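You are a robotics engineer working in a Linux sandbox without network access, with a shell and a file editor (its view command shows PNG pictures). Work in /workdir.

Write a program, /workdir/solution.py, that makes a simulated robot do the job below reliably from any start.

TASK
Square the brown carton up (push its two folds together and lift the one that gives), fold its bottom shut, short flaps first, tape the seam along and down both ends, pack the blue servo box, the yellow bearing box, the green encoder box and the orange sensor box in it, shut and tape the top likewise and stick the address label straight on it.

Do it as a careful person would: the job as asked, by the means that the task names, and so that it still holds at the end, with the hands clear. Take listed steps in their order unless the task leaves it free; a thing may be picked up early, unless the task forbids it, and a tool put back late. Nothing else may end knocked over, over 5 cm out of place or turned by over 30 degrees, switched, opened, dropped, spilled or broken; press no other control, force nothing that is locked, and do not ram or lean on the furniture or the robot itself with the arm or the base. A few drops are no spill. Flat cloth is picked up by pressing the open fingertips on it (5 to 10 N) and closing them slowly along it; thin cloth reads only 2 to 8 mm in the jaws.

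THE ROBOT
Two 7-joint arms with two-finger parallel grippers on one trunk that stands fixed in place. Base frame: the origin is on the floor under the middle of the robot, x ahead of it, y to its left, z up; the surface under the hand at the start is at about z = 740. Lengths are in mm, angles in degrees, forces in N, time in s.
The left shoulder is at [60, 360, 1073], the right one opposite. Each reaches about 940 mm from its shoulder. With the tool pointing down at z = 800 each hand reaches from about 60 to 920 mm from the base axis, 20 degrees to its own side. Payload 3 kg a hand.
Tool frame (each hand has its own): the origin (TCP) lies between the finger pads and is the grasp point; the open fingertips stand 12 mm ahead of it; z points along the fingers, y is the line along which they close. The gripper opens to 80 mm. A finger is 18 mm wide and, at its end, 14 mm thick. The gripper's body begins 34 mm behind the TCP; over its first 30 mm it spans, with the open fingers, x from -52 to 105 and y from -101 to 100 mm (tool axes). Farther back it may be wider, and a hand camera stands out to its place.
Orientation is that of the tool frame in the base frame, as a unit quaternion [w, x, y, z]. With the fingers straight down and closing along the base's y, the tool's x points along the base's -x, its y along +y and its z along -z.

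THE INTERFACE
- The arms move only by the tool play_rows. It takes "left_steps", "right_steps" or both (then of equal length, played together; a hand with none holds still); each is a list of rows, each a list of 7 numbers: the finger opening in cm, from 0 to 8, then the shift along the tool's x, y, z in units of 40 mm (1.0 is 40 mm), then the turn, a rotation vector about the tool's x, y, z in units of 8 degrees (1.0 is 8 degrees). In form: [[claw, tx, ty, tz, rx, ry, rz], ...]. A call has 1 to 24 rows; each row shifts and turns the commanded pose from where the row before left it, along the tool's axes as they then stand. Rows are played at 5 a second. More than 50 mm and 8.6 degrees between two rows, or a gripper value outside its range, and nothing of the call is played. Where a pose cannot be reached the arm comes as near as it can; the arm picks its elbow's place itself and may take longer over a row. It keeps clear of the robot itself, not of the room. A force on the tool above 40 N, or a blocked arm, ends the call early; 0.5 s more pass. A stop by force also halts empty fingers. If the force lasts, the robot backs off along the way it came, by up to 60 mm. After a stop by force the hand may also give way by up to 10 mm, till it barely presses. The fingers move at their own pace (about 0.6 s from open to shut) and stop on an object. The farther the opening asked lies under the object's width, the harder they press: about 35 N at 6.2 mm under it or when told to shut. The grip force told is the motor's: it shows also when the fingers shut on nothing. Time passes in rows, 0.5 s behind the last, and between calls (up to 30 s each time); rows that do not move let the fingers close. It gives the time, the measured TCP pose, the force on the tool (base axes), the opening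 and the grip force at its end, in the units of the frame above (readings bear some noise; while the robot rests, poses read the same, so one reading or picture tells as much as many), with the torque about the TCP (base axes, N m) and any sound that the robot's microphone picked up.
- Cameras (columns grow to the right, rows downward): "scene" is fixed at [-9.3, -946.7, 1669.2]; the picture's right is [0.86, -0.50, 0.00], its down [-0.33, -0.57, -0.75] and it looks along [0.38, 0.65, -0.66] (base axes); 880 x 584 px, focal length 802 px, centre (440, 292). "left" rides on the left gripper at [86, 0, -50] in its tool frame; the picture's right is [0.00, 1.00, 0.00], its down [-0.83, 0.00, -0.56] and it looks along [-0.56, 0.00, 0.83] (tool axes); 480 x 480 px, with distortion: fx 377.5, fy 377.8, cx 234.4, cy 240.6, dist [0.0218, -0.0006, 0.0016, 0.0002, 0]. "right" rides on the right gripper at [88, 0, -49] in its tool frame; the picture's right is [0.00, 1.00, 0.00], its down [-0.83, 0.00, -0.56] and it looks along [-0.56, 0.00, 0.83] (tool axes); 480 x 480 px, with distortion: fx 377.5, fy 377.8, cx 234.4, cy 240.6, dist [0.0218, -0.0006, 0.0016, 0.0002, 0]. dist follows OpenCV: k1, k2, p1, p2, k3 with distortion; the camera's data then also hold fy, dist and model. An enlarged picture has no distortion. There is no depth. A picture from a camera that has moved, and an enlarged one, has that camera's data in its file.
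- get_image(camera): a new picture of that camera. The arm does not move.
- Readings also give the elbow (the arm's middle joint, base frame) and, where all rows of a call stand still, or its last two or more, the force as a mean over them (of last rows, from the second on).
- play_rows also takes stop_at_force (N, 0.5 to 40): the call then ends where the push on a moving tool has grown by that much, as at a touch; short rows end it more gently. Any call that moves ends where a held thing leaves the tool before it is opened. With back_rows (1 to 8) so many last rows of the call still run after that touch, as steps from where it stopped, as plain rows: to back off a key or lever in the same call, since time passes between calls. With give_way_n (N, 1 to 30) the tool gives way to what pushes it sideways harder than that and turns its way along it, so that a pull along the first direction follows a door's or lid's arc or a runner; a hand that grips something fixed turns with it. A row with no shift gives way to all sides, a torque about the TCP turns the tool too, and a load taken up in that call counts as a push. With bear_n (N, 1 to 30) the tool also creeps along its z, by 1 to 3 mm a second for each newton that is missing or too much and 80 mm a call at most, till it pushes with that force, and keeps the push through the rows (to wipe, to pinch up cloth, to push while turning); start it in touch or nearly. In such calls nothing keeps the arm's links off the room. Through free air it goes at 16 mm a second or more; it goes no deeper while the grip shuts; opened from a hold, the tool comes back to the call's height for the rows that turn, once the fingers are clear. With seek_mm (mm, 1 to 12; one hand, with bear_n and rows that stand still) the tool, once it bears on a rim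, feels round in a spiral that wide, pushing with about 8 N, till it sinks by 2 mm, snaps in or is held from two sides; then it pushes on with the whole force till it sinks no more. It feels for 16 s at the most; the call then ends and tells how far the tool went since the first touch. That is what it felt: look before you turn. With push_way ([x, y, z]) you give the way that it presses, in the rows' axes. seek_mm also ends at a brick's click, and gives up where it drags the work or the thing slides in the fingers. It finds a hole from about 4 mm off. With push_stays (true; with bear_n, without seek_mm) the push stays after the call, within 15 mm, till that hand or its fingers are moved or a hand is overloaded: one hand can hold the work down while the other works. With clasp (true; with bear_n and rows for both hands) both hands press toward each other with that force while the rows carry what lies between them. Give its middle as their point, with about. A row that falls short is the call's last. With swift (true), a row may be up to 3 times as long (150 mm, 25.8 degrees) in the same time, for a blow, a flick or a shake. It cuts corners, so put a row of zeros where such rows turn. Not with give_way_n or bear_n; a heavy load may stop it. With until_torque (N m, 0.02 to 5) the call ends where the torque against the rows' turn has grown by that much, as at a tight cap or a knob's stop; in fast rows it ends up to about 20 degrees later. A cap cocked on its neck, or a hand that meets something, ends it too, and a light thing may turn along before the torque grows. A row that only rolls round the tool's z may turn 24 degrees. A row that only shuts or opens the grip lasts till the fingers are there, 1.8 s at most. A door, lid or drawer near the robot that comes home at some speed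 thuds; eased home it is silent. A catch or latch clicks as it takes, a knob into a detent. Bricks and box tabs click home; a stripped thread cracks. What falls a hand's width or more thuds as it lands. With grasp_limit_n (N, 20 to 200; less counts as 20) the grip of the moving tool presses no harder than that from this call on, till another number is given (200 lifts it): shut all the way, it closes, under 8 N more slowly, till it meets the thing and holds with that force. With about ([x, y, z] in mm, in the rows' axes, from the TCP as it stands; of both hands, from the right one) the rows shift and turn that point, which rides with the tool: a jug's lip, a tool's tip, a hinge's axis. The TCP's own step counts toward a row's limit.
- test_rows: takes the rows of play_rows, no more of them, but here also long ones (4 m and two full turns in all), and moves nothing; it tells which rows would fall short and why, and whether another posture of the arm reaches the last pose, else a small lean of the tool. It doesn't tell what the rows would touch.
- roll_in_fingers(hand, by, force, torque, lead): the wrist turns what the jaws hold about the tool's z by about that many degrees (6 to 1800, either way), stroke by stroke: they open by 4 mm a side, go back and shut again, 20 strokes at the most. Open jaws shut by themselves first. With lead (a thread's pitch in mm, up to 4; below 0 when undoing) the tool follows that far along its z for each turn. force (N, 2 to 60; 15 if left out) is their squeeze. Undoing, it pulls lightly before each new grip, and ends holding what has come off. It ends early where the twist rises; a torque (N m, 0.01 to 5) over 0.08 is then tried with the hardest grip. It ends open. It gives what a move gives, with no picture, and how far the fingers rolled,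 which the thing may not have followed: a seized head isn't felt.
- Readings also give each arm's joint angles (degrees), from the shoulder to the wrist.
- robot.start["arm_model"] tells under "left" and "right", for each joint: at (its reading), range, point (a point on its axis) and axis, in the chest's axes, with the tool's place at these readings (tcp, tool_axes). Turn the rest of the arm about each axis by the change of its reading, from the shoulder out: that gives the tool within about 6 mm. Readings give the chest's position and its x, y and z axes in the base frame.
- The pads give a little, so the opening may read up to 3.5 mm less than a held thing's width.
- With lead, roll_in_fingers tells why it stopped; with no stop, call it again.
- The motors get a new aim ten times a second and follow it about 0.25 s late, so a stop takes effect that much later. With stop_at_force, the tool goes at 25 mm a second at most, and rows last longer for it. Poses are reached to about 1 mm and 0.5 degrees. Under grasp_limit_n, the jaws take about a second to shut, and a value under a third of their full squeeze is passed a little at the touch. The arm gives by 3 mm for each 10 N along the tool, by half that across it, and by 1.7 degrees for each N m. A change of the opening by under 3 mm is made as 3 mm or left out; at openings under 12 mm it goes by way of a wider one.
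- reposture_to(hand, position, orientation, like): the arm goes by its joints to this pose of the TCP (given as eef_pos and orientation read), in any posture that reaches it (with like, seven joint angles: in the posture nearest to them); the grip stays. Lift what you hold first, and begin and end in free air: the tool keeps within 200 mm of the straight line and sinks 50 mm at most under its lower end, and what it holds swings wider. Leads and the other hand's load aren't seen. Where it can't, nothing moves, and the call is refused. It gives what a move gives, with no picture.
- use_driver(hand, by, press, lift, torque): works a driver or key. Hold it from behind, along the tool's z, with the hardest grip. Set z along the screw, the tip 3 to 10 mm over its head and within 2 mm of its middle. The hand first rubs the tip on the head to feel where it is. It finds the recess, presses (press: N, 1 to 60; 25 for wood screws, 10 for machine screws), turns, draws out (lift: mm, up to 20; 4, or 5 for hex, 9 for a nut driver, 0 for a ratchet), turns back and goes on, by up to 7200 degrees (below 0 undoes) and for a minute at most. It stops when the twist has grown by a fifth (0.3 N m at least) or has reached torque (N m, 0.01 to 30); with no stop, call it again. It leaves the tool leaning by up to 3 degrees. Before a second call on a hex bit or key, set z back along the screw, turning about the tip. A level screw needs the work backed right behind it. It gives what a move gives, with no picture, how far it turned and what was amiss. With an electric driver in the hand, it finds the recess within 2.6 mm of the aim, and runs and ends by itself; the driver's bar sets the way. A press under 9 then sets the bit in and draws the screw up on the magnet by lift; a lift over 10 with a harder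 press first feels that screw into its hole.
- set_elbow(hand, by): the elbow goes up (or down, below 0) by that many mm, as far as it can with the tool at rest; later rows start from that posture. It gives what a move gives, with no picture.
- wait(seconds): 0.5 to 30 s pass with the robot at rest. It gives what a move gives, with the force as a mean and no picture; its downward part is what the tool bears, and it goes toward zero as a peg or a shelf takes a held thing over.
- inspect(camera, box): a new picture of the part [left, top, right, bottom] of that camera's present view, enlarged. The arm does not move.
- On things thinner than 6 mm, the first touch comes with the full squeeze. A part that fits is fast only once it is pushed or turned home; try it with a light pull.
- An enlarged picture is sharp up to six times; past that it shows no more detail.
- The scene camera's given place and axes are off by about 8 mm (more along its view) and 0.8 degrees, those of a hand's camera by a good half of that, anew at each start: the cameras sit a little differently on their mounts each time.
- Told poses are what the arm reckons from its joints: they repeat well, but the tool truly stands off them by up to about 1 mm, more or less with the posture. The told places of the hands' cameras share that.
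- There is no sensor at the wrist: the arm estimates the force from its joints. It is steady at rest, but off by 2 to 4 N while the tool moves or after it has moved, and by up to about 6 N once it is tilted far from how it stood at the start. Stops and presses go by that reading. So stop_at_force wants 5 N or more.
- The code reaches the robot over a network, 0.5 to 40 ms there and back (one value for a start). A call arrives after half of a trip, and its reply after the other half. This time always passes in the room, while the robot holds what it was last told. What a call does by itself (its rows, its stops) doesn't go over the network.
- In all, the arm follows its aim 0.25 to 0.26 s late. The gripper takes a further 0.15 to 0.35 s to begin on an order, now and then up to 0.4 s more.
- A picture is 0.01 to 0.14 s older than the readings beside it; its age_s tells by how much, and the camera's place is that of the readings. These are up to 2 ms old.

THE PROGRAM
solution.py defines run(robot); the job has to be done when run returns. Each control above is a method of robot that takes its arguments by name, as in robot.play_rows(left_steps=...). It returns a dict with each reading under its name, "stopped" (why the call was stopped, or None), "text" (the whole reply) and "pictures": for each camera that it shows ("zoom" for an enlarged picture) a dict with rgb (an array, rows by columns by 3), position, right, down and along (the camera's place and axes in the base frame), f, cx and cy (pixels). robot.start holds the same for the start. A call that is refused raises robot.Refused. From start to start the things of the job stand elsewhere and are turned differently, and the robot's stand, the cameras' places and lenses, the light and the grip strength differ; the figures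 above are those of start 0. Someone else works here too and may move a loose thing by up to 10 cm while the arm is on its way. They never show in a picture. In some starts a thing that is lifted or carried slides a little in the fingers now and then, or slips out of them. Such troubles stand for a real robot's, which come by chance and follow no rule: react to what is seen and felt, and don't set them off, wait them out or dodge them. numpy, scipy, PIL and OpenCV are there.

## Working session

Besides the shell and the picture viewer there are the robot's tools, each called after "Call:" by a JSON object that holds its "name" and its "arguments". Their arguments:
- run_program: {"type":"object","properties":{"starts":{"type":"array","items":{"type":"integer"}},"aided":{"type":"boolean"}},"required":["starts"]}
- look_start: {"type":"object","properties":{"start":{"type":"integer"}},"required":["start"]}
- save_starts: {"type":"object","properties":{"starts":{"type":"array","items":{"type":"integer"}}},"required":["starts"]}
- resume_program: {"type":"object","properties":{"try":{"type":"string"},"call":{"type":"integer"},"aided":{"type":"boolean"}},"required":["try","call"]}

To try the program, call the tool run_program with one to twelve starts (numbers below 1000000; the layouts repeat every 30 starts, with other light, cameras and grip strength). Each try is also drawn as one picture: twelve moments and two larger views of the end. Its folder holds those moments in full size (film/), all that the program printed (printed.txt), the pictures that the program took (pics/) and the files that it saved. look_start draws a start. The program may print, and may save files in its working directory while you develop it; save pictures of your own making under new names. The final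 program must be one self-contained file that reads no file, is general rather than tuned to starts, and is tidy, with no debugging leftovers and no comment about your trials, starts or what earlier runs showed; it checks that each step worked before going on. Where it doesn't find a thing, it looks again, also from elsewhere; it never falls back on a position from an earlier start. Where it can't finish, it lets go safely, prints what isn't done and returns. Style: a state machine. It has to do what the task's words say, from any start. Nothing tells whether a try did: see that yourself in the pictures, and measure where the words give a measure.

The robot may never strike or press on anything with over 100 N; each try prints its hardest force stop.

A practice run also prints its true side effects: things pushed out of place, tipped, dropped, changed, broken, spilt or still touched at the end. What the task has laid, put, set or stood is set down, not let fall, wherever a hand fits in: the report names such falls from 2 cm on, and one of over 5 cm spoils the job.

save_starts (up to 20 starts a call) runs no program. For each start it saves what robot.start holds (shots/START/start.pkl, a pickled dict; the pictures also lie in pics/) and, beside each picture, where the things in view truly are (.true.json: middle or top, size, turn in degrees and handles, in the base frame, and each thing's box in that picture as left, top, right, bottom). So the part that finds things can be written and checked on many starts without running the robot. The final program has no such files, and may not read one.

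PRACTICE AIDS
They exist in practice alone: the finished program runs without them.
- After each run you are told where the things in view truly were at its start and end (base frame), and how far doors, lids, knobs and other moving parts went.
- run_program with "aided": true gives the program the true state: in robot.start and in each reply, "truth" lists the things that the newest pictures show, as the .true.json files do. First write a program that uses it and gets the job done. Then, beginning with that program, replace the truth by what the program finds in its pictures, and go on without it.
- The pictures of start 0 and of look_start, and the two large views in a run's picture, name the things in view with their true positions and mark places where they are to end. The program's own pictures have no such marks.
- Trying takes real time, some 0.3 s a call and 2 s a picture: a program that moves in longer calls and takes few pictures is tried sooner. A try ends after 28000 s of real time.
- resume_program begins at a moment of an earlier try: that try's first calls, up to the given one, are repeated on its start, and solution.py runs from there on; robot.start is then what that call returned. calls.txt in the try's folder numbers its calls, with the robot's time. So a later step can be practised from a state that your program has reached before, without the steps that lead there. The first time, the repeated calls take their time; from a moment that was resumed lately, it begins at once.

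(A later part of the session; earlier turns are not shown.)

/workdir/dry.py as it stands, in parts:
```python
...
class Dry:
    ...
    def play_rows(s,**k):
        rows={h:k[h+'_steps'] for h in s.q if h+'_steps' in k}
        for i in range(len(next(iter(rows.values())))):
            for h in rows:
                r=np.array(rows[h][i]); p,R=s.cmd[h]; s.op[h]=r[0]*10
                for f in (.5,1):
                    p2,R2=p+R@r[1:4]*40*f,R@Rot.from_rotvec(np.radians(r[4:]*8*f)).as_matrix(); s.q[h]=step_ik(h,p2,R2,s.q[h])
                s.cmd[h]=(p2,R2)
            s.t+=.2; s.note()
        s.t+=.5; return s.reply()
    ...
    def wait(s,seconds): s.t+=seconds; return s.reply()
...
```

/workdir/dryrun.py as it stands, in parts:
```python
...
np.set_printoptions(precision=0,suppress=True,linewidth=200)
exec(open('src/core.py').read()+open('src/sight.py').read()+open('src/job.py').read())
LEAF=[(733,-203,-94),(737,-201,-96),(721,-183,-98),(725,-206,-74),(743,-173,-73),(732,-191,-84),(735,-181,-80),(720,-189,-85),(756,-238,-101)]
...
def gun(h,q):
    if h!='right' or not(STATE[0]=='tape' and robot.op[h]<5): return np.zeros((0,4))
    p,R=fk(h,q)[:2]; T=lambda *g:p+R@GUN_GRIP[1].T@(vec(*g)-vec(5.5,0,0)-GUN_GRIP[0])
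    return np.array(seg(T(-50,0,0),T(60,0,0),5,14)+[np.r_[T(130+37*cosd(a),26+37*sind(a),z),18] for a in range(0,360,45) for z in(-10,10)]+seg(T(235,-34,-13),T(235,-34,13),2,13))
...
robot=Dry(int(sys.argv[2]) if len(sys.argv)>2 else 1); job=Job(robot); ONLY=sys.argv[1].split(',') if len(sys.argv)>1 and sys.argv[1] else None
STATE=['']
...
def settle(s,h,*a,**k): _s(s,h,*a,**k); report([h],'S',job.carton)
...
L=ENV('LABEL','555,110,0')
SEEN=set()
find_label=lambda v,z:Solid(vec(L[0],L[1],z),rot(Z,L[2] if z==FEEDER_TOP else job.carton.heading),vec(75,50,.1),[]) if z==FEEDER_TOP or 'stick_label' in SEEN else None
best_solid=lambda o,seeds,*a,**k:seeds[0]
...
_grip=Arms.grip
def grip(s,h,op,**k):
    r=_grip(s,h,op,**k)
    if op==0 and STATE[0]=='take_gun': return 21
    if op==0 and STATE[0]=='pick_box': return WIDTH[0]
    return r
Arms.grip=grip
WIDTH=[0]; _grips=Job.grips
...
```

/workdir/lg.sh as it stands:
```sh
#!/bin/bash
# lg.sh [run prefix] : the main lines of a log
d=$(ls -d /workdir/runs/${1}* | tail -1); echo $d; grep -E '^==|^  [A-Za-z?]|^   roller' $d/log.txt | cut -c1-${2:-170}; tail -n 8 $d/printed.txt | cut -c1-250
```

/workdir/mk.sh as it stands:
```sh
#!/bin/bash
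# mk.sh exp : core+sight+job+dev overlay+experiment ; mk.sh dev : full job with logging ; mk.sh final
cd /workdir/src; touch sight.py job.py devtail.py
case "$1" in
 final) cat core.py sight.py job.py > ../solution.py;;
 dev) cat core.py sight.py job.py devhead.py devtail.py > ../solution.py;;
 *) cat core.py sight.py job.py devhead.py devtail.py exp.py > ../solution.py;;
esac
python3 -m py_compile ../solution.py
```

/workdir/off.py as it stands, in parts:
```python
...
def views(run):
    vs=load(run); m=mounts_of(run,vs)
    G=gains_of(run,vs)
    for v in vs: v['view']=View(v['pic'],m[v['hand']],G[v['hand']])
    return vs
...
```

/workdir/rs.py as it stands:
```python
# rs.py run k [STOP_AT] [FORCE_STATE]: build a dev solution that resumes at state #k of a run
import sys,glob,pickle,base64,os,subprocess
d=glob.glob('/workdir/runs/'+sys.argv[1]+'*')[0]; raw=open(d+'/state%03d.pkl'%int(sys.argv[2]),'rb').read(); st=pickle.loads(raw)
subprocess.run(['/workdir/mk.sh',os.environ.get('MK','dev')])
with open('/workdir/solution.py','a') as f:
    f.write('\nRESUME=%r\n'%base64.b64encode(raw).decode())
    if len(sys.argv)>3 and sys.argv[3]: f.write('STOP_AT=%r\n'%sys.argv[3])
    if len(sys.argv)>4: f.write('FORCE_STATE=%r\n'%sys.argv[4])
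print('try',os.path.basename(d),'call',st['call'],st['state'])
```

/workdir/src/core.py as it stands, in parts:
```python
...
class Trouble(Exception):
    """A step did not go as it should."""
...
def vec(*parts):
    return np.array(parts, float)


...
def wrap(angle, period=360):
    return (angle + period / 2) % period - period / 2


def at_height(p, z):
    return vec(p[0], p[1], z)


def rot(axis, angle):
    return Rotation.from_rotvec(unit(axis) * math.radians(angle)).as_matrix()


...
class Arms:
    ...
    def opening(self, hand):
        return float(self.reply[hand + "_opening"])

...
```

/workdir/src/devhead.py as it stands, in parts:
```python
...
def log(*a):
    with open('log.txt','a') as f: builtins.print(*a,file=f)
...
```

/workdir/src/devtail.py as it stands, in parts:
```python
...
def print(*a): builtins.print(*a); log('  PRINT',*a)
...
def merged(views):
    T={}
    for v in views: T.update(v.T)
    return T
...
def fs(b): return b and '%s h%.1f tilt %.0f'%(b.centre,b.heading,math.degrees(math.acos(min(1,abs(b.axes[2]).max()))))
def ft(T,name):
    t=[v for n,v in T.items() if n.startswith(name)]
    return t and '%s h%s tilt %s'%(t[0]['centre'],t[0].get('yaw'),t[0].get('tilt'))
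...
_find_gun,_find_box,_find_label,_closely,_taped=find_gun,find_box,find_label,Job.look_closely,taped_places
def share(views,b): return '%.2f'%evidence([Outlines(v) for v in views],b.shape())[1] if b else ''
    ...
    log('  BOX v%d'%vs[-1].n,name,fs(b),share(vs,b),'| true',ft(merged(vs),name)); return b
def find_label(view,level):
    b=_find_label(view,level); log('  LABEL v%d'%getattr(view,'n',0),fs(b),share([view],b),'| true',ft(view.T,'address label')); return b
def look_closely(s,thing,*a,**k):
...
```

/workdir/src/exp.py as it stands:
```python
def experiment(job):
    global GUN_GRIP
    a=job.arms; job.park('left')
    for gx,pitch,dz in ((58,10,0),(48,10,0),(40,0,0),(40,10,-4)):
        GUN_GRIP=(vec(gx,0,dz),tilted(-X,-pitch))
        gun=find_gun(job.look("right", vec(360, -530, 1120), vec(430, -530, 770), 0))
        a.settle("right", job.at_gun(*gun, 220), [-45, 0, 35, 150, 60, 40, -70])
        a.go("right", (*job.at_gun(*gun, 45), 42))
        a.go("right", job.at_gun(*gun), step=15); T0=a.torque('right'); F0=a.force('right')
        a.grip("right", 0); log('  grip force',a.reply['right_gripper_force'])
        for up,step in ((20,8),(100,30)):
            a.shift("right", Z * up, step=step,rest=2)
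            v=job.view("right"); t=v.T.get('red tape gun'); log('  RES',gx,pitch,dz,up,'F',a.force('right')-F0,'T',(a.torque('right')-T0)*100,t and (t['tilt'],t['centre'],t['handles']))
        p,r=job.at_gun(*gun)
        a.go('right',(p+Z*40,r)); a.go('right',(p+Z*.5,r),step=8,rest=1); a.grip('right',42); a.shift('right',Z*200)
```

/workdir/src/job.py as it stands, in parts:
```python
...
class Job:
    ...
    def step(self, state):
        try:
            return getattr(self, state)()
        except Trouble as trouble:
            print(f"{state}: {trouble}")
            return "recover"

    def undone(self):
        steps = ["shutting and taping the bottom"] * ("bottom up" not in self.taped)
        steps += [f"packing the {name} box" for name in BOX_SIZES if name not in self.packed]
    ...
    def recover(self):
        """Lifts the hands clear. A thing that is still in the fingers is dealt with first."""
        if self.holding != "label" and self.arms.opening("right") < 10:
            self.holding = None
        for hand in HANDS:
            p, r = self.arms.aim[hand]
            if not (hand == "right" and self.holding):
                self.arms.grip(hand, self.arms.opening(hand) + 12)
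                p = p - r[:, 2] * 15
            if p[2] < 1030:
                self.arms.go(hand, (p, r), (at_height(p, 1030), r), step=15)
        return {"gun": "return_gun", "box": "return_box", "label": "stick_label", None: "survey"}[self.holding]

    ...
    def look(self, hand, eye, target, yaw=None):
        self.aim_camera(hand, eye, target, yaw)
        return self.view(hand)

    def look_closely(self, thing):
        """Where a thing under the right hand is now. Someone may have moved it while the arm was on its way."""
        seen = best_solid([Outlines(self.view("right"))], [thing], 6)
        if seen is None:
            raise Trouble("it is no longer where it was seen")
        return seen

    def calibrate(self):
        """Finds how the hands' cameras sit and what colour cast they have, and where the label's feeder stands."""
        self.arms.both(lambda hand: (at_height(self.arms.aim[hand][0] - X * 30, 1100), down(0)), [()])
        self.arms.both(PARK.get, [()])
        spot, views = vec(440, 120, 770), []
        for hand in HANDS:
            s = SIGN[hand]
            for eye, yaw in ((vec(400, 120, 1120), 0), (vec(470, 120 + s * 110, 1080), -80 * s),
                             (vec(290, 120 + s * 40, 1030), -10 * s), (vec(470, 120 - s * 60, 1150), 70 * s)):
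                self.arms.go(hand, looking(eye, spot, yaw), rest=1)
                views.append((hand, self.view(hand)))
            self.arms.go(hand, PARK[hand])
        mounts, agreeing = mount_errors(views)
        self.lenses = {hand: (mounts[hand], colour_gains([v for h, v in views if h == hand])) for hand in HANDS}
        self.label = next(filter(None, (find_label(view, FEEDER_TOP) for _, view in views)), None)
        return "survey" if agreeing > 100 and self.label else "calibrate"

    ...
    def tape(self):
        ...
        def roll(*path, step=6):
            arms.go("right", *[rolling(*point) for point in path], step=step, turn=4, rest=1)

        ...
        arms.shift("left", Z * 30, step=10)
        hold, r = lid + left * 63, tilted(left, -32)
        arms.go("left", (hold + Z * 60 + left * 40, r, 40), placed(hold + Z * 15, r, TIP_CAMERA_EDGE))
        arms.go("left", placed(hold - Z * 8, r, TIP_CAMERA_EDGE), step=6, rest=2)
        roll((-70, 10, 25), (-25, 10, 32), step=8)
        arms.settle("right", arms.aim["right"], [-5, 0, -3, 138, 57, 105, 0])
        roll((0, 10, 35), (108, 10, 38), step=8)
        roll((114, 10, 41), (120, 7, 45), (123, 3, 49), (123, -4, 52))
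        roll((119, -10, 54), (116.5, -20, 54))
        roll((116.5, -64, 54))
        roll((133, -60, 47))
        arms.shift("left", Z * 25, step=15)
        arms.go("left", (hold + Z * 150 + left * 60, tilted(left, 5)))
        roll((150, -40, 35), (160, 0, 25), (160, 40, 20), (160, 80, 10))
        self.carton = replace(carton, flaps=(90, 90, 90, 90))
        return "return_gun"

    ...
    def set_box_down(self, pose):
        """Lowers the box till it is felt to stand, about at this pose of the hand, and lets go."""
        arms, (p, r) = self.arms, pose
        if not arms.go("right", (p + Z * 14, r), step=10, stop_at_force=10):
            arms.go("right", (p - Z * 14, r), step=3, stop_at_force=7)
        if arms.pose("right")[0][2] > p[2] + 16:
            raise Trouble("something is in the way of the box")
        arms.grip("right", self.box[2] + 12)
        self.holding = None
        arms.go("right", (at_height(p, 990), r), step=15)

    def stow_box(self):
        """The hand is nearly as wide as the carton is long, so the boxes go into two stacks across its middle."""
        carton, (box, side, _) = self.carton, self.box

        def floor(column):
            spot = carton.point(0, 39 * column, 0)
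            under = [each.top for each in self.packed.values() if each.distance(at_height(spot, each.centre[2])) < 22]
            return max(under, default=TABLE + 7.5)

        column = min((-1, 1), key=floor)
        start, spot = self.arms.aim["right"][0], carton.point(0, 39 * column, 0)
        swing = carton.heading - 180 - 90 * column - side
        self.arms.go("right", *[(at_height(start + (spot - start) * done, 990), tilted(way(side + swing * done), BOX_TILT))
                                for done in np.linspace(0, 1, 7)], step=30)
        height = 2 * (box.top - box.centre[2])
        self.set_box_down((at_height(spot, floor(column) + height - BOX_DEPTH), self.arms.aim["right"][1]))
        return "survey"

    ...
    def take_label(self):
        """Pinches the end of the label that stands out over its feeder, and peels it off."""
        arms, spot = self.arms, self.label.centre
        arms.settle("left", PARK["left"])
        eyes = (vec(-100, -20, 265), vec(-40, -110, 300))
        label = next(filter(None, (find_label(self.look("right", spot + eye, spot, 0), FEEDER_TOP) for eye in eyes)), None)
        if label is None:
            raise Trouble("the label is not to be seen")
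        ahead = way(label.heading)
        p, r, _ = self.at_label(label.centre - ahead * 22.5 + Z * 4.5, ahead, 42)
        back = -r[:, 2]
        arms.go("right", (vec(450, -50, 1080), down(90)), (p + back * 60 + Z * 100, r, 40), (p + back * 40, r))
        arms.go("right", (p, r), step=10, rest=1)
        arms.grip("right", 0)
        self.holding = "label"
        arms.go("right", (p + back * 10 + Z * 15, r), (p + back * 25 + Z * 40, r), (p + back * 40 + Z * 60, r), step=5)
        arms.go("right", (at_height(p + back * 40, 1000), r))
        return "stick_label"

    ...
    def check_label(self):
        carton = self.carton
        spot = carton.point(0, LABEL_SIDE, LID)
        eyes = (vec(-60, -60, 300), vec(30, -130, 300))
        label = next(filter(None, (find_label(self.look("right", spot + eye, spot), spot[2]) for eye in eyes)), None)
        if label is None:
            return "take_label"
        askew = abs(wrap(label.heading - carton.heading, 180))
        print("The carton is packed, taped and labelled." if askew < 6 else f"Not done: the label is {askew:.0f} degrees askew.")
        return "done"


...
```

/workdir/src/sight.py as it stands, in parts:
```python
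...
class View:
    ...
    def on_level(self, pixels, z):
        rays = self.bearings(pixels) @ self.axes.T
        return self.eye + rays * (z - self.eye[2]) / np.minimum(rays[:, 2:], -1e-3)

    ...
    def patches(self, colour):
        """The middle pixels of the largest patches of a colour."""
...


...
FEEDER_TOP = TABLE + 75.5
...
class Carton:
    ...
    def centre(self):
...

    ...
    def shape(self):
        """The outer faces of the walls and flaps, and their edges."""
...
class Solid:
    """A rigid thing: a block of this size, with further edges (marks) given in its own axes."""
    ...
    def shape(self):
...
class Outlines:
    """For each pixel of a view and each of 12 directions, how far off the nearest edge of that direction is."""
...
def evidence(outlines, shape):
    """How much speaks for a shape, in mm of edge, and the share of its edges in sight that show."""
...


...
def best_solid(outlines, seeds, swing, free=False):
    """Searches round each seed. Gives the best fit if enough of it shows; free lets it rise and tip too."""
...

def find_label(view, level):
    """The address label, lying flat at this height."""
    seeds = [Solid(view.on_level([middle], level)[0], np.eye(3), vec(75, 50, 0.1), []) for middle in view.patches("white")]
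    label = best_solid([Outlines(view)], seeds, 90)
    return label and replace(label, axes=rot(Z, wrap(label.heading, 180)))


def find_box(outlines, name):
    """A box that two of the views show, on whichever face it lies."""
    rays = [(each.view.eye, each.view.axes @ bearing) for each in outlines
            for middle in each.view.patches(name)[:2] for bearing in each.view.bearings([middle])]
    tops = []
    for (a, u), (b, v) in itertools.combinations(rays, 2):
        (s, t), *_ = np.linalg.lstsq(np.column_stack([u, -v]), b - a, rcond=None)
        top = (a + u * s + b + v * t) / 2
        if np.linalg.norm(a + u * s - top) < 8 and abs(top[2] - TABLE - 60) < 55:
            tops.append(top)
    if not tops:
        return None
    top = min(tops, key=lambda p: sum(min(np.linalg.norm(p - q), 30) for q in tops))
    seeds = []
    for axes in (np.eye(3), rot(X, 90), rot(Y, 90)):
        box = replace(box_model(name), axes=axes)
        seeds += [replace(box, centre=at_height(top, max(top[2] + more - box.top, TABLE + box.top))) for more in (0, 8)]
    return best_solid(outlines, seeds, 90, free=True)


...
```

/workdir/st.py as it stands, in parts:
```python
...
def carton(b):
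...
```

View /workdir/m.png

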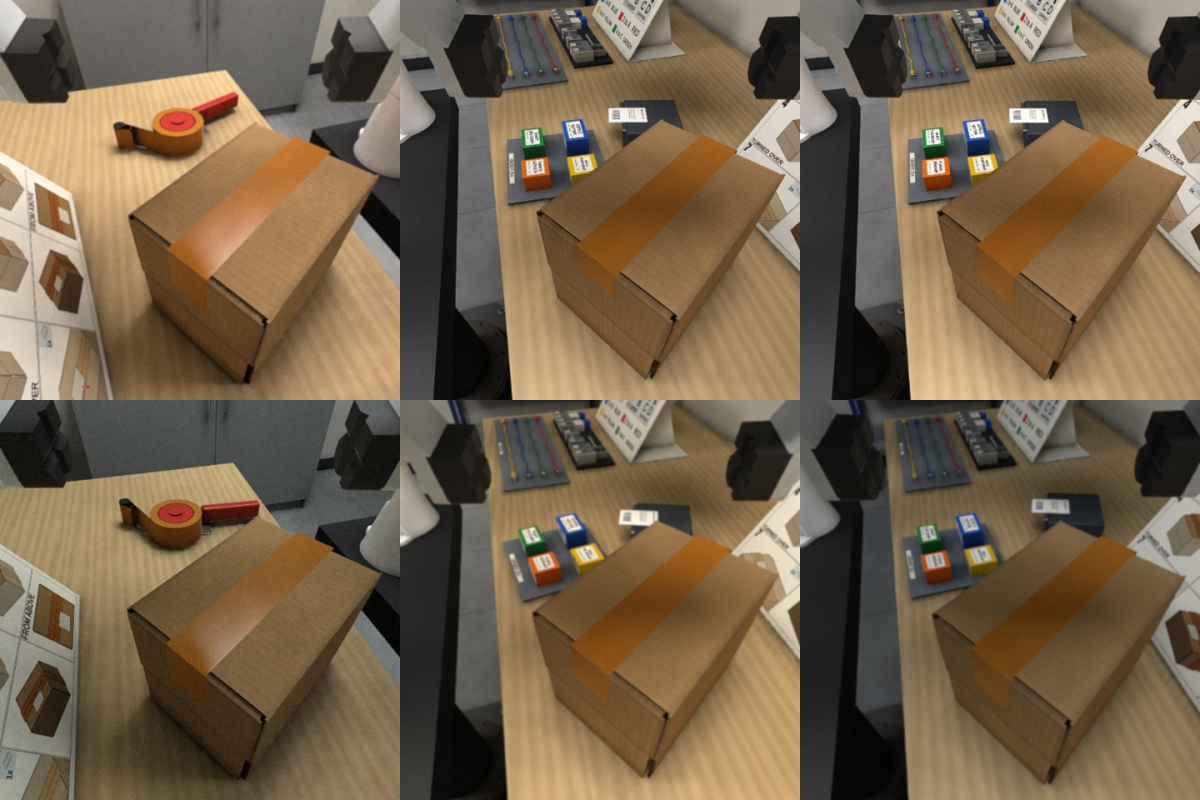

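```bash
cd /workdir && grep -n "roll(" old/job_2300.py | tail -8; for s in 4 5 6 7 8 9; do echo s$s $(grep -m1 "take_gun.*Gr" runs/057_start$s/log.txt | grep -o "gf [0-9.]*"); grep "^   roller" runs/057_start$s/log.txt | awk '$2>108 && $3<0' | cut -c1-75 | head -8; done; for s in 5 10 6; do grep "take_gun.*Gr" runs/058_start$s/log.txt | grep -o "gf [0-9.]*"; grep -E "roll:.* r \[ 25" runs/058_start$s/log.txt | cut -c1-100; done
```

```text
406:        roll((-117, 3, 12), (-115, 8, 18), (-110, 10, 23), (-95, 10, 23))
411:        roll((-70, 10, 25), (-25, 10, 32), step=8)
413:        roll((0, 10, 35), (108, 10, 38), step=8)
414:        roll((114, 10, 40), (120, 7, 43), (123, 3, 46), (123, -4, 48))
415:        roll((119, -10, 49), (116, -20, 49))
416:        roll((116, -64, 49))
417:        roll((133, -60, 44))
420:        roll((150, -40, 35), (160, 0, 25), (160, 40, 20), (160, 80, 10))
s4 gf 42.9
   roller 126.1 -5.1 F s 2.5 z -3.9 T -0.47 op 22.0 FL [ 3.3  1.3 15.7] bbf
   roller 123.4 -24.2 F s 6.4 z -4.5 T -1.02 op 22.0 FL [ 2.1  2.8 14.5] bb
   roller 122.2 -68.3 F s 7.2 z -6.4 T -1.03 op 22.0 FL [ 1.7  3.7 15.3] bb
   roller 133.9 -60.5 F s 0.3 z -7.4 T -0.16 op 22.0 FL [ 1.7  3.2 14.9] bb
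s5 gf 28.7
   roller 126.5 -5.8 F s 2.7 z -2.5 T -0.43 op 21.8 FL [-2.4 -0.5 13.1] bbf
   roller 120.9 -23.1 F s 6.5 z -0.7 T -0.65 op 22.6 FL [-2.8  0.1 13.8] bb
   roller 120.4 -67.3 F s 5.3 z -2.2 T -0.62 op 22.6 FL [-3.   0.2 13.8] bb
   roller 132.5 -60.0 F s 0.6 z -4.1 T 0.06 op 22.6 FL [-3.6  0.8 14.1] bbf
s6 gf 26.5
   roller 126.3 -5.6 F s 0.9 z 0.2 T -0.94 op 21.8 FL [-2.5  0.9 14.8] bbf=
   roller 120.7 -22.7 F s 3.4 z -1.1 T -1.05 op 22.7 FL [-2.6  0.9 14.6] bb
   roller 120.1 -66.9 F s 3.3 z -2.1 T -0.95 op 22.7 FL [-2.9  1.2 15. ] bb
   roller 133.1 -60.5 F s -1.1 z -2.4 T -0.43 op 22.7 FL [-2.7  1.7 13.8] b
   roller 124.8 -5.6 F s 3.1 z -0.2 T -0.96 op 21.8 FL [-1.   4.7 15.9] btf
   roller 119.5 -22.0 F s 4.0 z -0.9 T -1.07 op 22.7 FL [-0.9  4.8 16.1] bt
   roller 119.1 -66.8 F s 2.4 z -1.4 T -0.96 op 22.7 FL [-1.5  5.2 16.5] bt
   roller 132.2 -60.1 F s -0.9 z -2.6 T -0.51 op 22.7 FL [-1.2  5.3 16.4] b
s7 gf 28.9
   roller 126.6 -6.2 F s 5.8 z -1.8 T -0.53 op 22.0 FL [ 0.7 -0.1 14.3] bbf
   roller 121.3 -22.7 F s 7.4 z 0.1 T -0.87 op 22.4 FL [ 0.7 -0.2 14.3] bbf
   roller 120.7 -66.4 F s 7.0 z -0.5 T -0.77 op 22.4 FL [ 0.6 -0.5 14.3] bb
   roller 132.8 -60.7 F s 4.2 z -4.1 T -0.10 op 22.4 FL [ 0.2  0.  14.8] bb
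s8 gf 38.9
   roller 125.9 -5.5 F s 2.6 z 1.5 T -0.82 op 21.8 FL [ 0.9 -0.2 14.4] bbf=
   roller 122.4 -23.8 F s 7.1 z 1.8 T -1.24 op 22.1 FL [ 1.8  0.7 14.4] bbf
   roller 121.8 -67.7 F s 6.8 z 2.5 T -1.17 op 22.1 FL [ 2.   0.4 14.5] bbf
   roller 133.6 -60.4 F s 1.5 z -0.1 T -0.27 op 22.1 FL [ 2.3  0.6 14.2] bb
s9 gf 42.0
   roller 126.3 -5.6 F s 4.2 z -3.6 T -0.88 op 22.0 FL [ 0.5 -2.2 13. ] bbf
   roller 122.1 -23.3 F s 8.3 z -2.9 T -1.36 op 22.0 FL [ 2.7 -0.9 12.5] bb
   roller 122.0 -67.5 F s 5.0 z -5.0 T -1.48 op 22.0 FL [ 2.8 -0.8 12.5] bb
   roller 132.9 -60.2 F s 1.5 z -4.7 T -0.60 op 22.0 FL [ 2.  -0.3 13.4] bb
gf 28.9
304.2 roll:1092 r [ 254 -308 1056] e [-1.3 -1.3 -0.7] F [-3.3 -1.6 -2.2] op 21.8 q [-22, -20, -8, 16
305.8 roll:1092 r [ 255 -307 1036] e [-1.7 -1.  -0.3] F [-5.5 -2.9 -2. ] op 22.6 q [-22, -17, -8, 16
308.1 roll:1092 r [ 255 -307  992] e [-1.4 -0.9 -0.4] F [-4.6 -2.3 -0.9] op 22.6 q [-21, -9, -8, 161
309.6 roll:1092 r [ 256 -307 1010] e [-0.3 -0.  -0.4] F [-1.   0.5 -3.7] op 22.6 q [-21, -12, -8, 16
gf 22.6
289.6 roll:1092 r [ 253 -305 1056] e [-1.1 -0.7  0.2] F [-3.7 -1.4 -2.2] op 22.0 q [-23, -21, -7, 16
291.1 roll:1092 r [ 255 -304 1036] e [-0.9 -0.9 -0.1] F [-5.2 -0.4 -0.5] op 22.6 q [-22, -17, -7, 16
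293.4 roll:1092 r [ 255 -304  992] e [-0.7 -0.8  0.1] F [-4.1 -0.2  0.5] op 22.9 q [-21, -9, -7, 161
294.9 roll:1092 r [ 255 -304 1010] e [-0.2 -0.2  0.6] F [-2.3 -0.8 -3. ] op 22.9 q [-22, -13, -7, 16
gf 25.8
gf 26.3
291.1 roll:1092 r [ 251 -305 1056] e [-1.1 -0.2 -0.3] F [-3.6 -0.3 -0.1] op 21.8 q [-14, -22, -17, 1
292.6 roll:1092 r [ 253 -304 1036] e [-0.9 -1.1 -0.5] F [-5.4  0.6 -0.4] op 22.7 q [-13, -18, -17, 1
294.9 roll:1092 r [ 253 -304  992] e [-0.7 -0.6  0.8] F [-3.1  0.6 -1.2] op 22.7 q [-12, -10, -17, 1
296.4 roll:1092 r [ 253 -304 1010] e [-0.2 -0.2  0.6] F [-1.2  1.8 -1.6] op 22.7 q [-12, -14, -17, 1
397.3 roll:1092 r [ 251 -305 1056] e [-0.9 -0.5 -0.2] F [-2.5  2.1  0. ] op 22.1 q [-14, -22, -16, 1
398.8 roll:1092 r [ 253 -304 1036] e [-1.3 -0.8 -0. ] F [-2.9  2.6  0.3] op 22.7 q [-13, -18, -17, 1
401.1 roll:1092 r [ 253 -304  992] e [-0.8 -0.1 -0. ] F [-4.6  0.7 -0.6] op 23.0 q [-12, -10, -17, 1
402.7 roll:1092 r [ 253 -303 1010] e [-0.   0.2  0.3] F [-0.6  2.3 -2.8] op 23.0 q [-13, -14, -16, 1
```

```bash
cd /workdir && python3 - <<'EOF'
p='src/job.py'; s=open(p).read()
def rep(a,b):
    global s
    assert s.count(a)==1,(a,s.count(a)); s=s.replace(a,b)
rep("""        roll((119, -10, 54), (116.5, -20, 54))
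        roll((116.5, -64, 54))
""","""        roll((119, -10, 54), (117, -20, 55))
        roll((113.5, -64, 56))
""")
rep("""            print(f"{state}: {trouble}")
            return "recover"
""","""            print(f"{state}: {trouble}")
            if "left the tool" in str(trouble):
                self.holding = None
            return "recover"
""")
rep("""        if self.holding != "label" and self.arms.opening("right") < 10:
""","""        self.arms.wait(1.5)
        if self.holding != "label" and self.arms.opening("right") < 10:
""")
rep("""        arms, (p, r) = self.arms, pose
""","""        arms, (p, r) = self.arms, pose
        if abs(arms.opening("right") - self.box[2]) > 5:
            raise Trouble("the box has slipped")
""")
rep("""        height = 2 * (box.top - box.centre[2])
""","""        clear_of_flap = [25, -15, -5, 153, 52, 42, 69] if column > 0 else [-8, -9, 35, 143, -27, 65, -47]
        self.arms.settle("right", self.arms.aim["right"], clear_of_flap)
        height = 2 * (box.top - box.centre[2])
""")
open(p,'w').write(s)
EOF
python3 dryrun.py stow_box,tape 2>&1 | sed -n '/== pick_box/,$p' | grep -E "stow|set_box|butt" | head -40; grep "== #" runs/058_start10/log.txt | sed -n 26,30p
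```

```text
== stow_box t=403
  stow_box:1225 r [ 440. -244.  990.] q [53, -10, -23, 142, -35, 71, -40] 
  stow_box:1228 Sr [ 440. -244.  990.] q [-7, -11, 36, 143, -26, 66, -48] 
stow_box: the box has slipped
== stow_box t=453
  stow_box:1225 r [ 440. -244.  990.] q [53, -10, -23, 142, -35, 71, -40] 
  stow_box:1228 Sr [ 440. -244.  990.] q [-7, -11, 36, 143, -26, 66, -48] 
stow_box: the box has slipped
== stow_box t=503
  stow_box:1225 r [ 440. -244.  990.] q [53, -10, -23, 142, -35, 71, -40] 
  stow_box:1228 Sr [ 440. -244.  990.] q [-7, -11, 36, 143, -26, 66, -48] 
stow_box: the box has slipped
== stow_box t=553
  stow_box:1225 r [ 440. -244.  990.] q [53, -10, -23, 142, -35, 71, -40] 
  stow_box:1228 Sr [ 440. -244.  990.] q [-7, -11, 36, 143, -26, 66, -48] 
stow_box: the box has slipped
== stow_box t=603
  stow_box:1225 r [ 440. -244.  990.] q [53, -10, -23, 142, -35, 71, -40] 
  stow_box:1228 Sr [ 440. -244.  990.] q [-7, -11, 36, 143, -26, 66, -48] 
stow_box: the box has slipped
== #26 survey t=436 call 197 cpu 44
== #27 count_boxes t=441 call 201 cpu 49
== #28 pick_box t=441 call 201 cpu 49
== #29 stow_box t=495 call 221 cpu 73
== #30 recover t=509 call 224 cpu 73
```

```bash
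cd /workdir && python3 - <<'EOF'
p='dry.py'; s=open(p).read()
s=s.replace("s.op[h]=r[0]*10","s.op[h]=r[0]*10 or s.held")
s=s.replace("s.t=0;","s.t=0; s.held=0;")
open(p,'w').write(s)
p='dryrun.py'; s=open(p).read()
s=s.replace("""    r=_grip(s,h,op,**k)
    if op==0 and STATE[0]=='take_gun': return 21
    if op==0 and STATE[0]=='pick_box': return WIDTH[0]
    return r
""","""    robot.held={'take_gun':21,'pick_box':WIDTH[0]}.get(STATE[0],0)*(op==0)
    return _grip(s,h,op,**k)
""").replace("robot.op[h]<5","robot.op[h]<25")
open(p,'w').write(s)
EOF
python3 dryrun.py stow_box,tape 2>&1 | sed -n '/== pick_box/,$p' | grep -E "stow|set_box|butt" | head -40; python3 rs.py 058_start10 29; echo "MAX_RECOVER=2" >> solution.py
```

```text
== stow_box t=403
  stow_box:1225 r [ 440. -244.  990.] q [53, -10, -23, 142, -35, 71, -40] 
  stow_box:1228 Sr [ 440. -244.  990.] q [-7, -11, 36, 143, -26, 66, -48] 
  set_box_down:1205 r [ 440. -244.  792.] q [-4, 22, 29, 141, -56, 54, -17] 
  set_box_down:1206 r [ 440. -244.  764.] q [-2, 27, 26, 139, -60, 53, -14] 
  set_box_down:1211 r [ 440. -244.  990.] q [-4, -11, 33, 143, -27, 67, -47] 
== stow_box t=460
  stow_box:1225 r [ 440. -166.  990.] q [47, -19, -28, 154, 42, 38, 77] 
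  stow_box:1228 Sr [ 440. -166.  990.] q [24, -17, -5, 153, 50, 43, 71] 
  set_box_down:1205 r [ 440. -166.  798.] q [26, 17, -3, 146, 87, 33, 31] 
  set_box_down:1206 r [ 440. -166.  770.] q [25, 22, -2, 144, 91, 33, 26] 
  set_box_down:1211 r [ 440. -166.  990.] q [22, -16, -3, 153, 51, 43, 71] 
== stow_box t=522
  stow_box:1225 r [ 440. -244.  990.] q [44, -9, -14, 142, -34, 71, -41] 
  stow_box:1228 Sr [ 440. -244.  990.] q [-7, -11, 36, 143, -26, 66, -48] 
  set_box_down:1205 r [ 440. -244.  828.] q [-6, 16, 32, 143, -50, 55, -22] 
  set_box_down:1206 r [ 440. -244.  800.] q [-4, 21, 29, 141, -55, 54, -18] 
  set_box_down:1211 r [ 440. -244.  990.] q [-4, -11, 33, 143, -27, 67, -47] 
== stow_box t=576
  stow_box:1225 r [ 440. -166.  990.] q [38, -18, -19, 154, 46, 40, 74] 
  stow_box:1228 Sr [ 440. -166.  990.] q [24, -17, -5, 153, 50, 43, 71] 
  set_box_down:1205 r [ 440. -166.  826.] q [26, 11, -4, 148, 82, 33, 37] 
  set_box_down:1206 r [ 440. -166.  798.] q [25, 17, -3, 146, 87, 33, 31] 
  set_box_down:1211 r [ 440. -166.  990.] q [22, -16, -3, 153, 51, 43, 71] 
  roll:1095 r [ 253. -306.  977.] q [-14, -6, -14, 161, 38, 103, -36] butt=44 arms=58
  roll:1095 r [ 252. -306.  955.] q [-14, -1, -14, 161, 39, 100, -42] butt=41
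  roll:1095 r [ 253. -306.  909.] q [-13, 9, -13, 159, 41, 95, -50] butt=41 arms=55
  roll:1095 r [ 255. -305.  931.] q [-13, 3, -13, 160, 39, 97, -37] butt=44 arms=56
  roll:1095 r [ 325. -261. 1106.] q [-9, -17, -6, 148, 48, 114, 26] butt=57
try 058_start10 call 221 stow_box
```

Call:
{"name": "resume_program", "arguments": {"try": "058_start10", "call": 221, "aided": true}}

```text
start 10: the program ran to its end; ended at 1048 s after 263 calls; force stops 0; side effects: none; picture: runs/059_start10/film.png
truly, at the start (base frame, mm): blue servo box middle [441.0, 177.0, 769.0], turned -103.0 degrees; brown carton inside top [438.0, -123.0, 823.0], turned -90.0 degrees; yellow bearing box middle [419.0, 85.0, 763.0], turned -103.0 degrees; green encoder box middle [357.0, 197.0, 766.0], turned -103.0 degrees; orange sensor box middle [336.0, 104.0, 767.0], turned -103.0 degrees; address label middle [536.0, 146.0, 815.0], turned -93.0 degrees; carton leaflet middle [766.0, -191.0, 873.0], turned -91.0 degrees; brown carton back top flap middle [575.0, -283.0, 751.0], turned to 0.0 degrees (shut 90.0, open 0.0); label feeder middle [581.0, 144.0, 777.0], turned -93.0 degrees; brown carton right top flap middle [571.0, -313.0, 745.0], turned to -0.0 degrees (shut 90.0, open 0.0); brown carton front top flap middle [574.0, -123.0, 742.0], turned to 0.0 degrees (shut 90.0, open 0.0); brown carton back wall middle [483.0, -283.0, 751.0], turned to 178.0 degrees (shut 90.0, open 0.0); brown carton left top flap middle [570.0, -93.0, 748.0], turned to 0.0 degrees (shut 90.0, open 0.0); brown carton right wall middle [483.0, -313.0, 745.0], turned to 2.0 degrees (shut 90.0, open 0.0); brown carton left wall middle [483.0, -93.0, 748.0], turned to 2.0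 degrees (shut 90.0, open 0.0); brown carton back bottom flap middle [392.0, -283.0, 751.0], turned to 0.0 degrees (shut 90.0, open 0.0)
truly, at the end (base frame, mm): brown carton middle [412.0, -106.0, 792.0], turned 31.0 degrees; red tape gun middle [435.0, -564.0, 769.0], turned 19.0 degrees; brown carton back top flap middle [475.0, -212.0, 843.0], turned to 90.1 degrees (shut 90.0, open 0.0); brown carton left top flap middle [393.0, -213.0, 839.0], turned to 90.0 degrees (shut 90.0, open 0.0); brown carton back wall middle [496.0, -247.0, 792.0], turned to 90.1 degrees (shut 90.0, open 0.0); brown carton left wall middle [358.0, -234.0, 792.0], turned to 89.9 degrees (shut 90.0, open 0.0)
truly, parts that move: brown carton back top flap turns from 90 (shut) to 0 (open) degrees: 0 at the start, -94.3 to 90.3 on the way, 90.1 at the end; brown carton right top flap turns from 90 (shut) to 0 (open) degrees: -0 at the start, -0.3 to 151.3 on the way, 90.1 at the end; brown carton front top flap turns from 90 (shut) to 0 (open) degrees: 0 at the start, -94.1 to 90.3 on the way, 90.3 at the end; brown carton back wall turns from 90 (shut) to 0 (open) degrees: 178 at the start, 45 to 178 on the way, 90.1 at the end; brown carton left top flap turns from 90 (shut) to 0 (open) degrees: 0 at the start, 0 to 148.9 on the way, 90 at the end; brown carton right wall turns from 90 (shut) to 0 (open) degrees: 2 at the start, 2 to 135 on the way, 89.9 at the end; brown carton left wall turns from 90 (shut) to 0 (open) degrees: 2 at the start, 2 to 135 on the way, 89.9 at the end; brown carton back bottom flap turns from 90 (shut) to 0 (open) degrees: 0 at the start, -0.2 to 90.3 on the way, 90 at the end
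Not done: the label is 54 degrees askew.
```

```bash
cd /workdir; ./lg.sh 059 150 | grep -v -E "^  \?\? (heard rip|stopped in)|stopped: .*as much as was asked|== #.* survey"
```

```text
/workdir/runs/059_start10
== #29 stow_box t=495 call 221 cpu 1
  CARTON v42 seen upright 441.0 -206.0 h-1.3 s90 [0, 0, -52, -52] 0.70 | true upright 440.5 -205.5 h-0.8 s90 [0, 0, -53, -53] | 4s
== #31 count_boxes t=524 call 231 cpu 6
  BOX v45 green [ 439.4 -244.8  762.3] h-1.1 tilt 6 0.76 | true [440.0, -245.0, 762.0] h179.0 tilt 4
  BOX v45 blue None  | true [441.0, 177.0, 769.0] h-103.0 tilt 0
  BOX v45 orange None  | true [336.0, 104.0, 767.0] h-103.0 tilt 0
  BOX v45 yellow None  | true [419.0, 85.0, 763.0] h-103.0 tilt 0
== #32 pick_box t=541 call 242 cpu 11
  BOX v48 blue [441.6 176.9 768.6] h-102.9 tilt 2 0.81 | true [441.0, 177.0, 769.0] h-103.0 tilt 0
  BOX v48 orange [335.8 103.8 766.9] h76.7 tilt 1 0.83 | true [336.0, 104.0, 767.0] h-103.0 tilt 0
  BOX v48 yellow [419.6  83.8 762.7] h76.6 tilt 1 0.84 | true [419.0, 85.0, 763.0] h-103.0 tilt 0
  CLOSE v49 [441.6 176.9 768.6] h-102.9 tilt 2 -> [440.8 178.5 768.6] h-103.5 tilt 2
== #33 stow_box t=583 call 261 cpu 28
  CARTON v51 seen upright 440.6 -205.6 h-1.3 s90 [0, 0, -51, -52] 0.69 | true upright 440.5 -205.5 h-0.8 s90 [0, 0, -53, -53] | 4s
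== #35 count_boxes t=617 call 272 cpu 32
  BOX v54 blue [ 442.4 -166.5  768.1] h-1.4 tilt 2 0.83 | true [442.0, -166.0, 767.0] h-1.0 tilt 0
  BOX v54 orange None  | true [336.0, 104.0, 767.0] h-103.0 tilt 0
  BOX v54 yellow None  | true [419.0, 85.0, 763.0] h-103.0 tilt 0
== #36 pick_box t=634 call 283 cpu 38
  BOX v57 orange [335.8 103.8 766.5] h76.6 tilt 1 0.82 | true [336.0, 104.0, 767.0] h-103.0 tilt 0
  BOX v57 yellow [419.8  84.  762.1] h76.6 tilt 1 0.84 | true [419.0, 85.0, 763.0] h-103.0 tilt 0
  CLOSE v58 [335.8 103.8 766.5] h76.6 tilt 1 -> [335.4 105.  766.5] h76.6 tilt 1
== #37 stow_box t=672 call 302 cpu 49
  CARTON v60 seen upright 440.6 -206.0 h-1.2 s90 [0, 0, -52, -52] 0.68 | true upright 440.5 -205.5 h-0.8 s90 [0, 0, -53, -53] | 4s
== #39 count_boxes t=700 call 312 cpu 53
  BOX v63 orange [ 440.5 -246.1  797.6] h-1.2 tilt 4 0.84 | true [440.0, -245.0, 797.0] h179.0 tilt 3
  BOX v63 yellow None  | true [419.0, 85.0, 763.0] h-103.0 tilt 0
== #40 pick_box t=716 call 323 cpu 58
  BOX v66 yellow [420.1  84.1 762.1] h76.6 tilt 3 0.84 | true [419.0, 85.0, 763.0] h-103.0 tilt 0
  CLOSE v67 [420.1  84.1 762.1] h76.6 tilt 3 -> [419.3  85.5 762.1] h76.6 tilt 3
== #41 stow_box t=748 call 342 cpu 64
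  CARTON v69 seen upright 440.6 -205.6 h-1.3 s90 [0, 0, -51, -52] 0.69 | true upright 440.5 -205.5 h-0.8 s90 [0, 0, -53, -53] | 4s
== #43 count_boxes t=780 call 353 cpu 69
  BOX v72 yellow [ 441.7 -167.5  801.2] h-1.1 tilt 2 0.81 | true [441.0, -167.0, 801.0] h-1.0 tilt 0
  CARTON v74 seen upright 440.6 -205.6 h-1.3 s90 [0, 0, -51, -52] 0.69 | true upright 440.5 -205.5 h-0.8 s90 [0, 0, -53, -53] | 4s
== #45 steer t=808 call 369 cpu 78
  CARTON v76 seen upright 456.5 -176.5 h31.4 s90 [1, 0, -51, -52] 0.67 | true upright 456.5 -176.0 h31.3 s90 [0, 0, -53, -53] | 3s
== #47 fold_short_flap t=830 call 381 cpu 81
  CARTON v78 seen upright 449.9 -179.1 h31.3 s90 [90, 0, -50, -52] 0.69 | true upright 450.5 -180.0 h31.3 s90 [90, 0, -53, -53] | 4s
== #49 fold_short_flap t=859 call 393 cpu 85
  CARTON v80 seen upright 454.0 -175.7 h31.0 s90 [90, 90, -50, -52] 0.72 | true upright 454.5 -176.5 h31.1 s90 [90, 88, -53, -53] | 4s
== #51 fold_long_flaps t=890 call 405 cpu 90
  CARTON v82 seen upright 455.5 -175.7 h30.5 s90 [88, 88, 50, 51] 0.66 | true upright 454.0 -176.5 h30.9 s90 [90, 88, 50, 50] | 4s
== #53 take_gun t=916 call 416 cpu 94
  GUN v83 [ 359.3 -610.5  769. ] h19.6 tilt 0 0.81 | true (array([ 358.5, -610.2,  769. ]), 19.0, 0)
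  CLOSE v84 [ 359.3 -610.5  769. ] h19.6 tilt 0 -> [ 364.3 -610.5  769. ] h19.9 tilt 0
== #54 tape t=938 call 429 cpu 96
== #55 return_gun t=997 call 453 cpu 96
  CARTON v86 seen upright 453.6 -175.3 h30.7 s90 [89, 90, 90, 90] 0.60 | true upright 454.0 -176.5 h30.9 s90 [90, 90, 90, 90] | 4s
== #57 check_tape t=1018 call 462 cpu 100
  TAPE v87 #####################
  TAPE v87 ########
  TAPE v88 #####################
  TAPE v88 ########
  CARTON v90 seen upright 453.6 -175.9 h31.0 s90 [89, 90, 90, 90] 0.59 | true upright 454.0 -176.5 h30.9 s90 [90, 90, 90, 90] | 3s
== #59 check_label t=1032 call 474 cpu 103
  LABEL v91 [ 677.2 -225.3  845.5] h85.3 tilt 0 0.60 | true [536.0, 146.0, 815.0] h-93.0 tilt 0
  PRINT Not done: the label is 54 degrees askew.
== #60 recover t=1039 call 478 cpu 104
== #61 withdraw t=1044 call 482 cpu 104
Not done: the label is 54 degrees askew.
```

```bash
cd /workdir && python3 - <<'EOF'
p='src/job.py'; s=open(p).read()
def rep(a,b):
    global s
    assert s.count(a)==1,(a,s.count(a)); s=s.replace(a,b)
rep("""        self.label = next(filter(None, (find_label(view, FEEDER_TOP) for _, view in views)), None)
""","""        self.label = find_label([view for _, view in views[::2]], at_height(spot, FEEDER_TOP), 300)
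""")
rep("""        eyes = (vec(-100, -20, 265), vec(-40, -110, 300))
        label = next(filter(None, (find_label(self.look("right", spot + eye, spot, 0), FEEDER_TOP) for eye in eyes)), None)
""","""        eyes = (vec(-40, -110, 300), vec(-100, -20, 265))
        label = find_label([self.look("right", spot + eye, spot, 0) for eye in eyes], spot, 130)
""")
rep("""        eyes = (vec(-60, -60, 300), vec(30, -130, 300))
        label = next(filter(None, (find_label(self.look("right", spot + eye, spot), spot[2]) for eye in eyes)), None)
""","""        eyes = (vec(-80, -40, 300), vec(10, -130, 300))
        label = find_label([self.look("right", spot + eye, spot, 0) for eye in eyes], spot, 70)
""")
rep("""        if seen is None:
            raise Trouble("it is no longer where it was seen")
""","""        if seen is None or np.linalg.norm(seen.centre - thing.centre) > 8 or abs(wrap(seen.heading - thing.heading)) > 3:
            raise Trouble("it is no longer where it was seen")
""")
open(p,'w').write(s)
p='src/sight.py'; s=open(p).read()
a=s.index("def find_label"); b=s.index("def find_box")
s=s[:a]+'''def find_label(views, spot, reach):
    """The address label, lying flat at the height of a spot and within reach of it."""
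    middles = []
    for view in views:
        for pixel in view.patches("white"):
            middle = view.on_level([pixel], spot[2])[0]
            if np.linalg.norm(middle - spot) < reach and all(np.linalg.norm(middle - m) > 8 for m in middles):
                middles.append(middle)
    seeds = [Solid(middle, np.eye(3), vec(75, 50, 0.1), []) for middle in middles]
    label = best_solid([Outlines(view) for view in views], seeds, 90)
    return label and replace(label, axes=rot(Z, wrap(label.heading, 180)))


'''+s[b:]
open(p,'w').write(s)
p='src/devtail.py'; s=open(p).read()
rep("""def find_label(view,level):
    b=_find_label(view,level); log('  LABEL v%d'%getattr(view,'n',0),fs(b),share([view],b),'| true',ft(view.T,'address label')); return b""",
"""def find_label(vs,*a):
    b=_find_label(vs,*a); log('  LABEL v%d'%vs[-1].n,fs(b),share(vs,b),'| true',ft(merged(vs),'address label')); return b""")
open(p,'w').write(s)
p='dryrun.py'; s=open(p).read()
rep("find_label=lambda v,z:Solid(vec(L[0],L[1],z),rot(Z,L[2] if z==FEEDER_TOP else job.carton.heading),vec(75,50,.1),[]) if z==FEEDER_TOP or","find_label=lambda v,z,r:Solid(vec(L[0],L[1],z[2]),rot(Z,L[2] if z[2]==FEEDER_TOP else job.carton.heading),vec(75,50,.1),[]) if z[2]==FEEDER_TOP or")
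open(p,'w').write(s)
EOF
cat > t5.py <<'EOF'
from off import *
for run in ('058_start4','058_start5','058_start6','058_start10','057_start7','057_start8','057_start9'):
    vs=[v for v in views(run) if v['tag']=='calib']; t=time.time()
    l=find_label([v['view'] for v in vs[::2]],vec(440,120,FEEDER_TOP),300)
    print(run,l.centre,round(l.heading,1),round(evidence([Outlines(v['view']) for v in vs[::2]],l.shape())[1],2),[(v['T']['address label']['centre'],v['T']['address label']['yaw']+90) for v in vs if 'address label' in v['T']][0],round(time.time()-t))
EOF
python3 t5.py; python3 dryrun.py take_label,stick_label,check_label | tail -32
```

```text
058_start4 [548.7 119.2 815.5] -22.0 0.77 ([549.0, 120.0, 815.0], -22.0) 10
058_start5 [582.4 156.3 815.5] -20.7 0.8 ([583.0, 156.0, 815.0], -21.0) 8
058_start6 [529.6 130.2 815.5] -16.0 0.78 ([529.0, 131.0, 815.0], -16.0) 7
058_start10 [536.4 145.6 815.5] -3.3 0.74 ([536.0, 146.0, 815.0], -3.0) 8
057_start7 [568.  111.8 815.5] 22.0 0.78 ([568.0, 114.0, 815.0], 22.0) 9
057_start8 [547.6 118.6 815.5] -18.0 0.79 ([547.0, 119.0, 815.0], -17.0) 7
057_start9 [557.7 124.4 815.5] 13.4 0.78 ([558.0, 125.0, 815.0], 14.0) 7
  aim_camera:767 r [ 582.   26. 1046.] q [23, 23, 7, 92, 24, 73, 18] 
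  aim_camera:766 Sr [ 538.   94. 1024.] q [40, 22, 2, 96, 6, 63, 39] 
  aim_camera:767 r [ 538.   94. 1024.] q [40, 22, 2, 96, 6, 63, 39] 
  take_label:1264 r [494. 110. 855.] q [44, 30, 8, 116, -93, 39, 40] 
  take_label:1265 r [524. 110. 828.] q [43, 36, 7, 111, -96, 38, 41] board=-6
  take_label:1268 r [494. 110. 915.] q [42, 23, 11, 118, -86, 39, 33] board=-6
  take_label:1269 r [ 494.  110. 1000.] q [40, 14, 13, 120, -75, 40, 20] 
== stick_label t=838
  stick_label:1280 r [ 495. -217.  987.] q [43, -16, -27, 155, -5, 20, -102] 
  stick_label:1281 r [ 495. -217.  932.] q [51, -7, -34, 157, 7, 9, -112] 
  stick_label:1282 r [ 467. -235.  869.] q [62, 5, -34, 155, 71, 4, -164] 
  stick_label:1283 r [ 475. -230.  872.] q [61, 5, -34, 154, 67, 4, -160] 
  stick_label:1285 r [ 461. -239.  920.] q [37, -10, -20, 164, 14, 7, -119] 
  stick_label:1288 r [ 486. -223.  870.] q [32, 5, -14, 148, 3, 27, -106] 
  stick_label:1289 r [ 486. -223.  850.] q [31, 9, -13, 148, 5, 24, -107] 
  stick_label:1290 r [ 486. -223.  870.] q [31, 5, -13, 148, 3, 27, -106] 
  stick_label:1288 r [ 486. -223.  870.] q [31, 5, -13, 148, 3, 27, -106] 
  stick_label:1289 r [ 486. -223.  850.] q [30, 9, -11, 148, 4, 24, -107] 
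  stick_label:1290 r [ 486. -223.  870.] q [30, 5, -12, 148, 2, 27, -106] 
  stick_label:1288 r [ 486. -223.  870.] q [29, 5, -11, 148, 2, 27, -106] 
  stick_label:1289 r [ 486. -223.  850.] q [28, 9, -10, 148, 4, 24, -107] 
  stick_label:1290 r [ 486. -223.  870.] q [28, 5, -10, 148, 2, 27, -106] 
  stick_label:1291 r [ 486. -223.  990.] q [28, -11, -10, 144, -3, 47, -102] 
== check_label t=866
  aim_camera:766 Sr [ 483. -254. 1081.] q [12, -15, -1, 132, 9, 72, 6] 
  aim_camera:767 r [ 483. -254. 1081.] q [11, -15, -1, 132, 9, 72, 6] 
  aim_camera:766 Sr [ 551. -320. 1069.] q [-5, 8, 2, 107, 19, 94, -13] 
  aim_camera:767 r [ 551. -320. 1069.] q [-5, 8, 2, 107, 19, 94, -13] 
The carton is packed, taped and labelled.
== recover t=873
== withdraw t=876
t=879
```

```bash
cd /workdir && ./mk.sh dev && echo "MAX_RECOVER=4" >> solution.py
```

```text
(no output)
```

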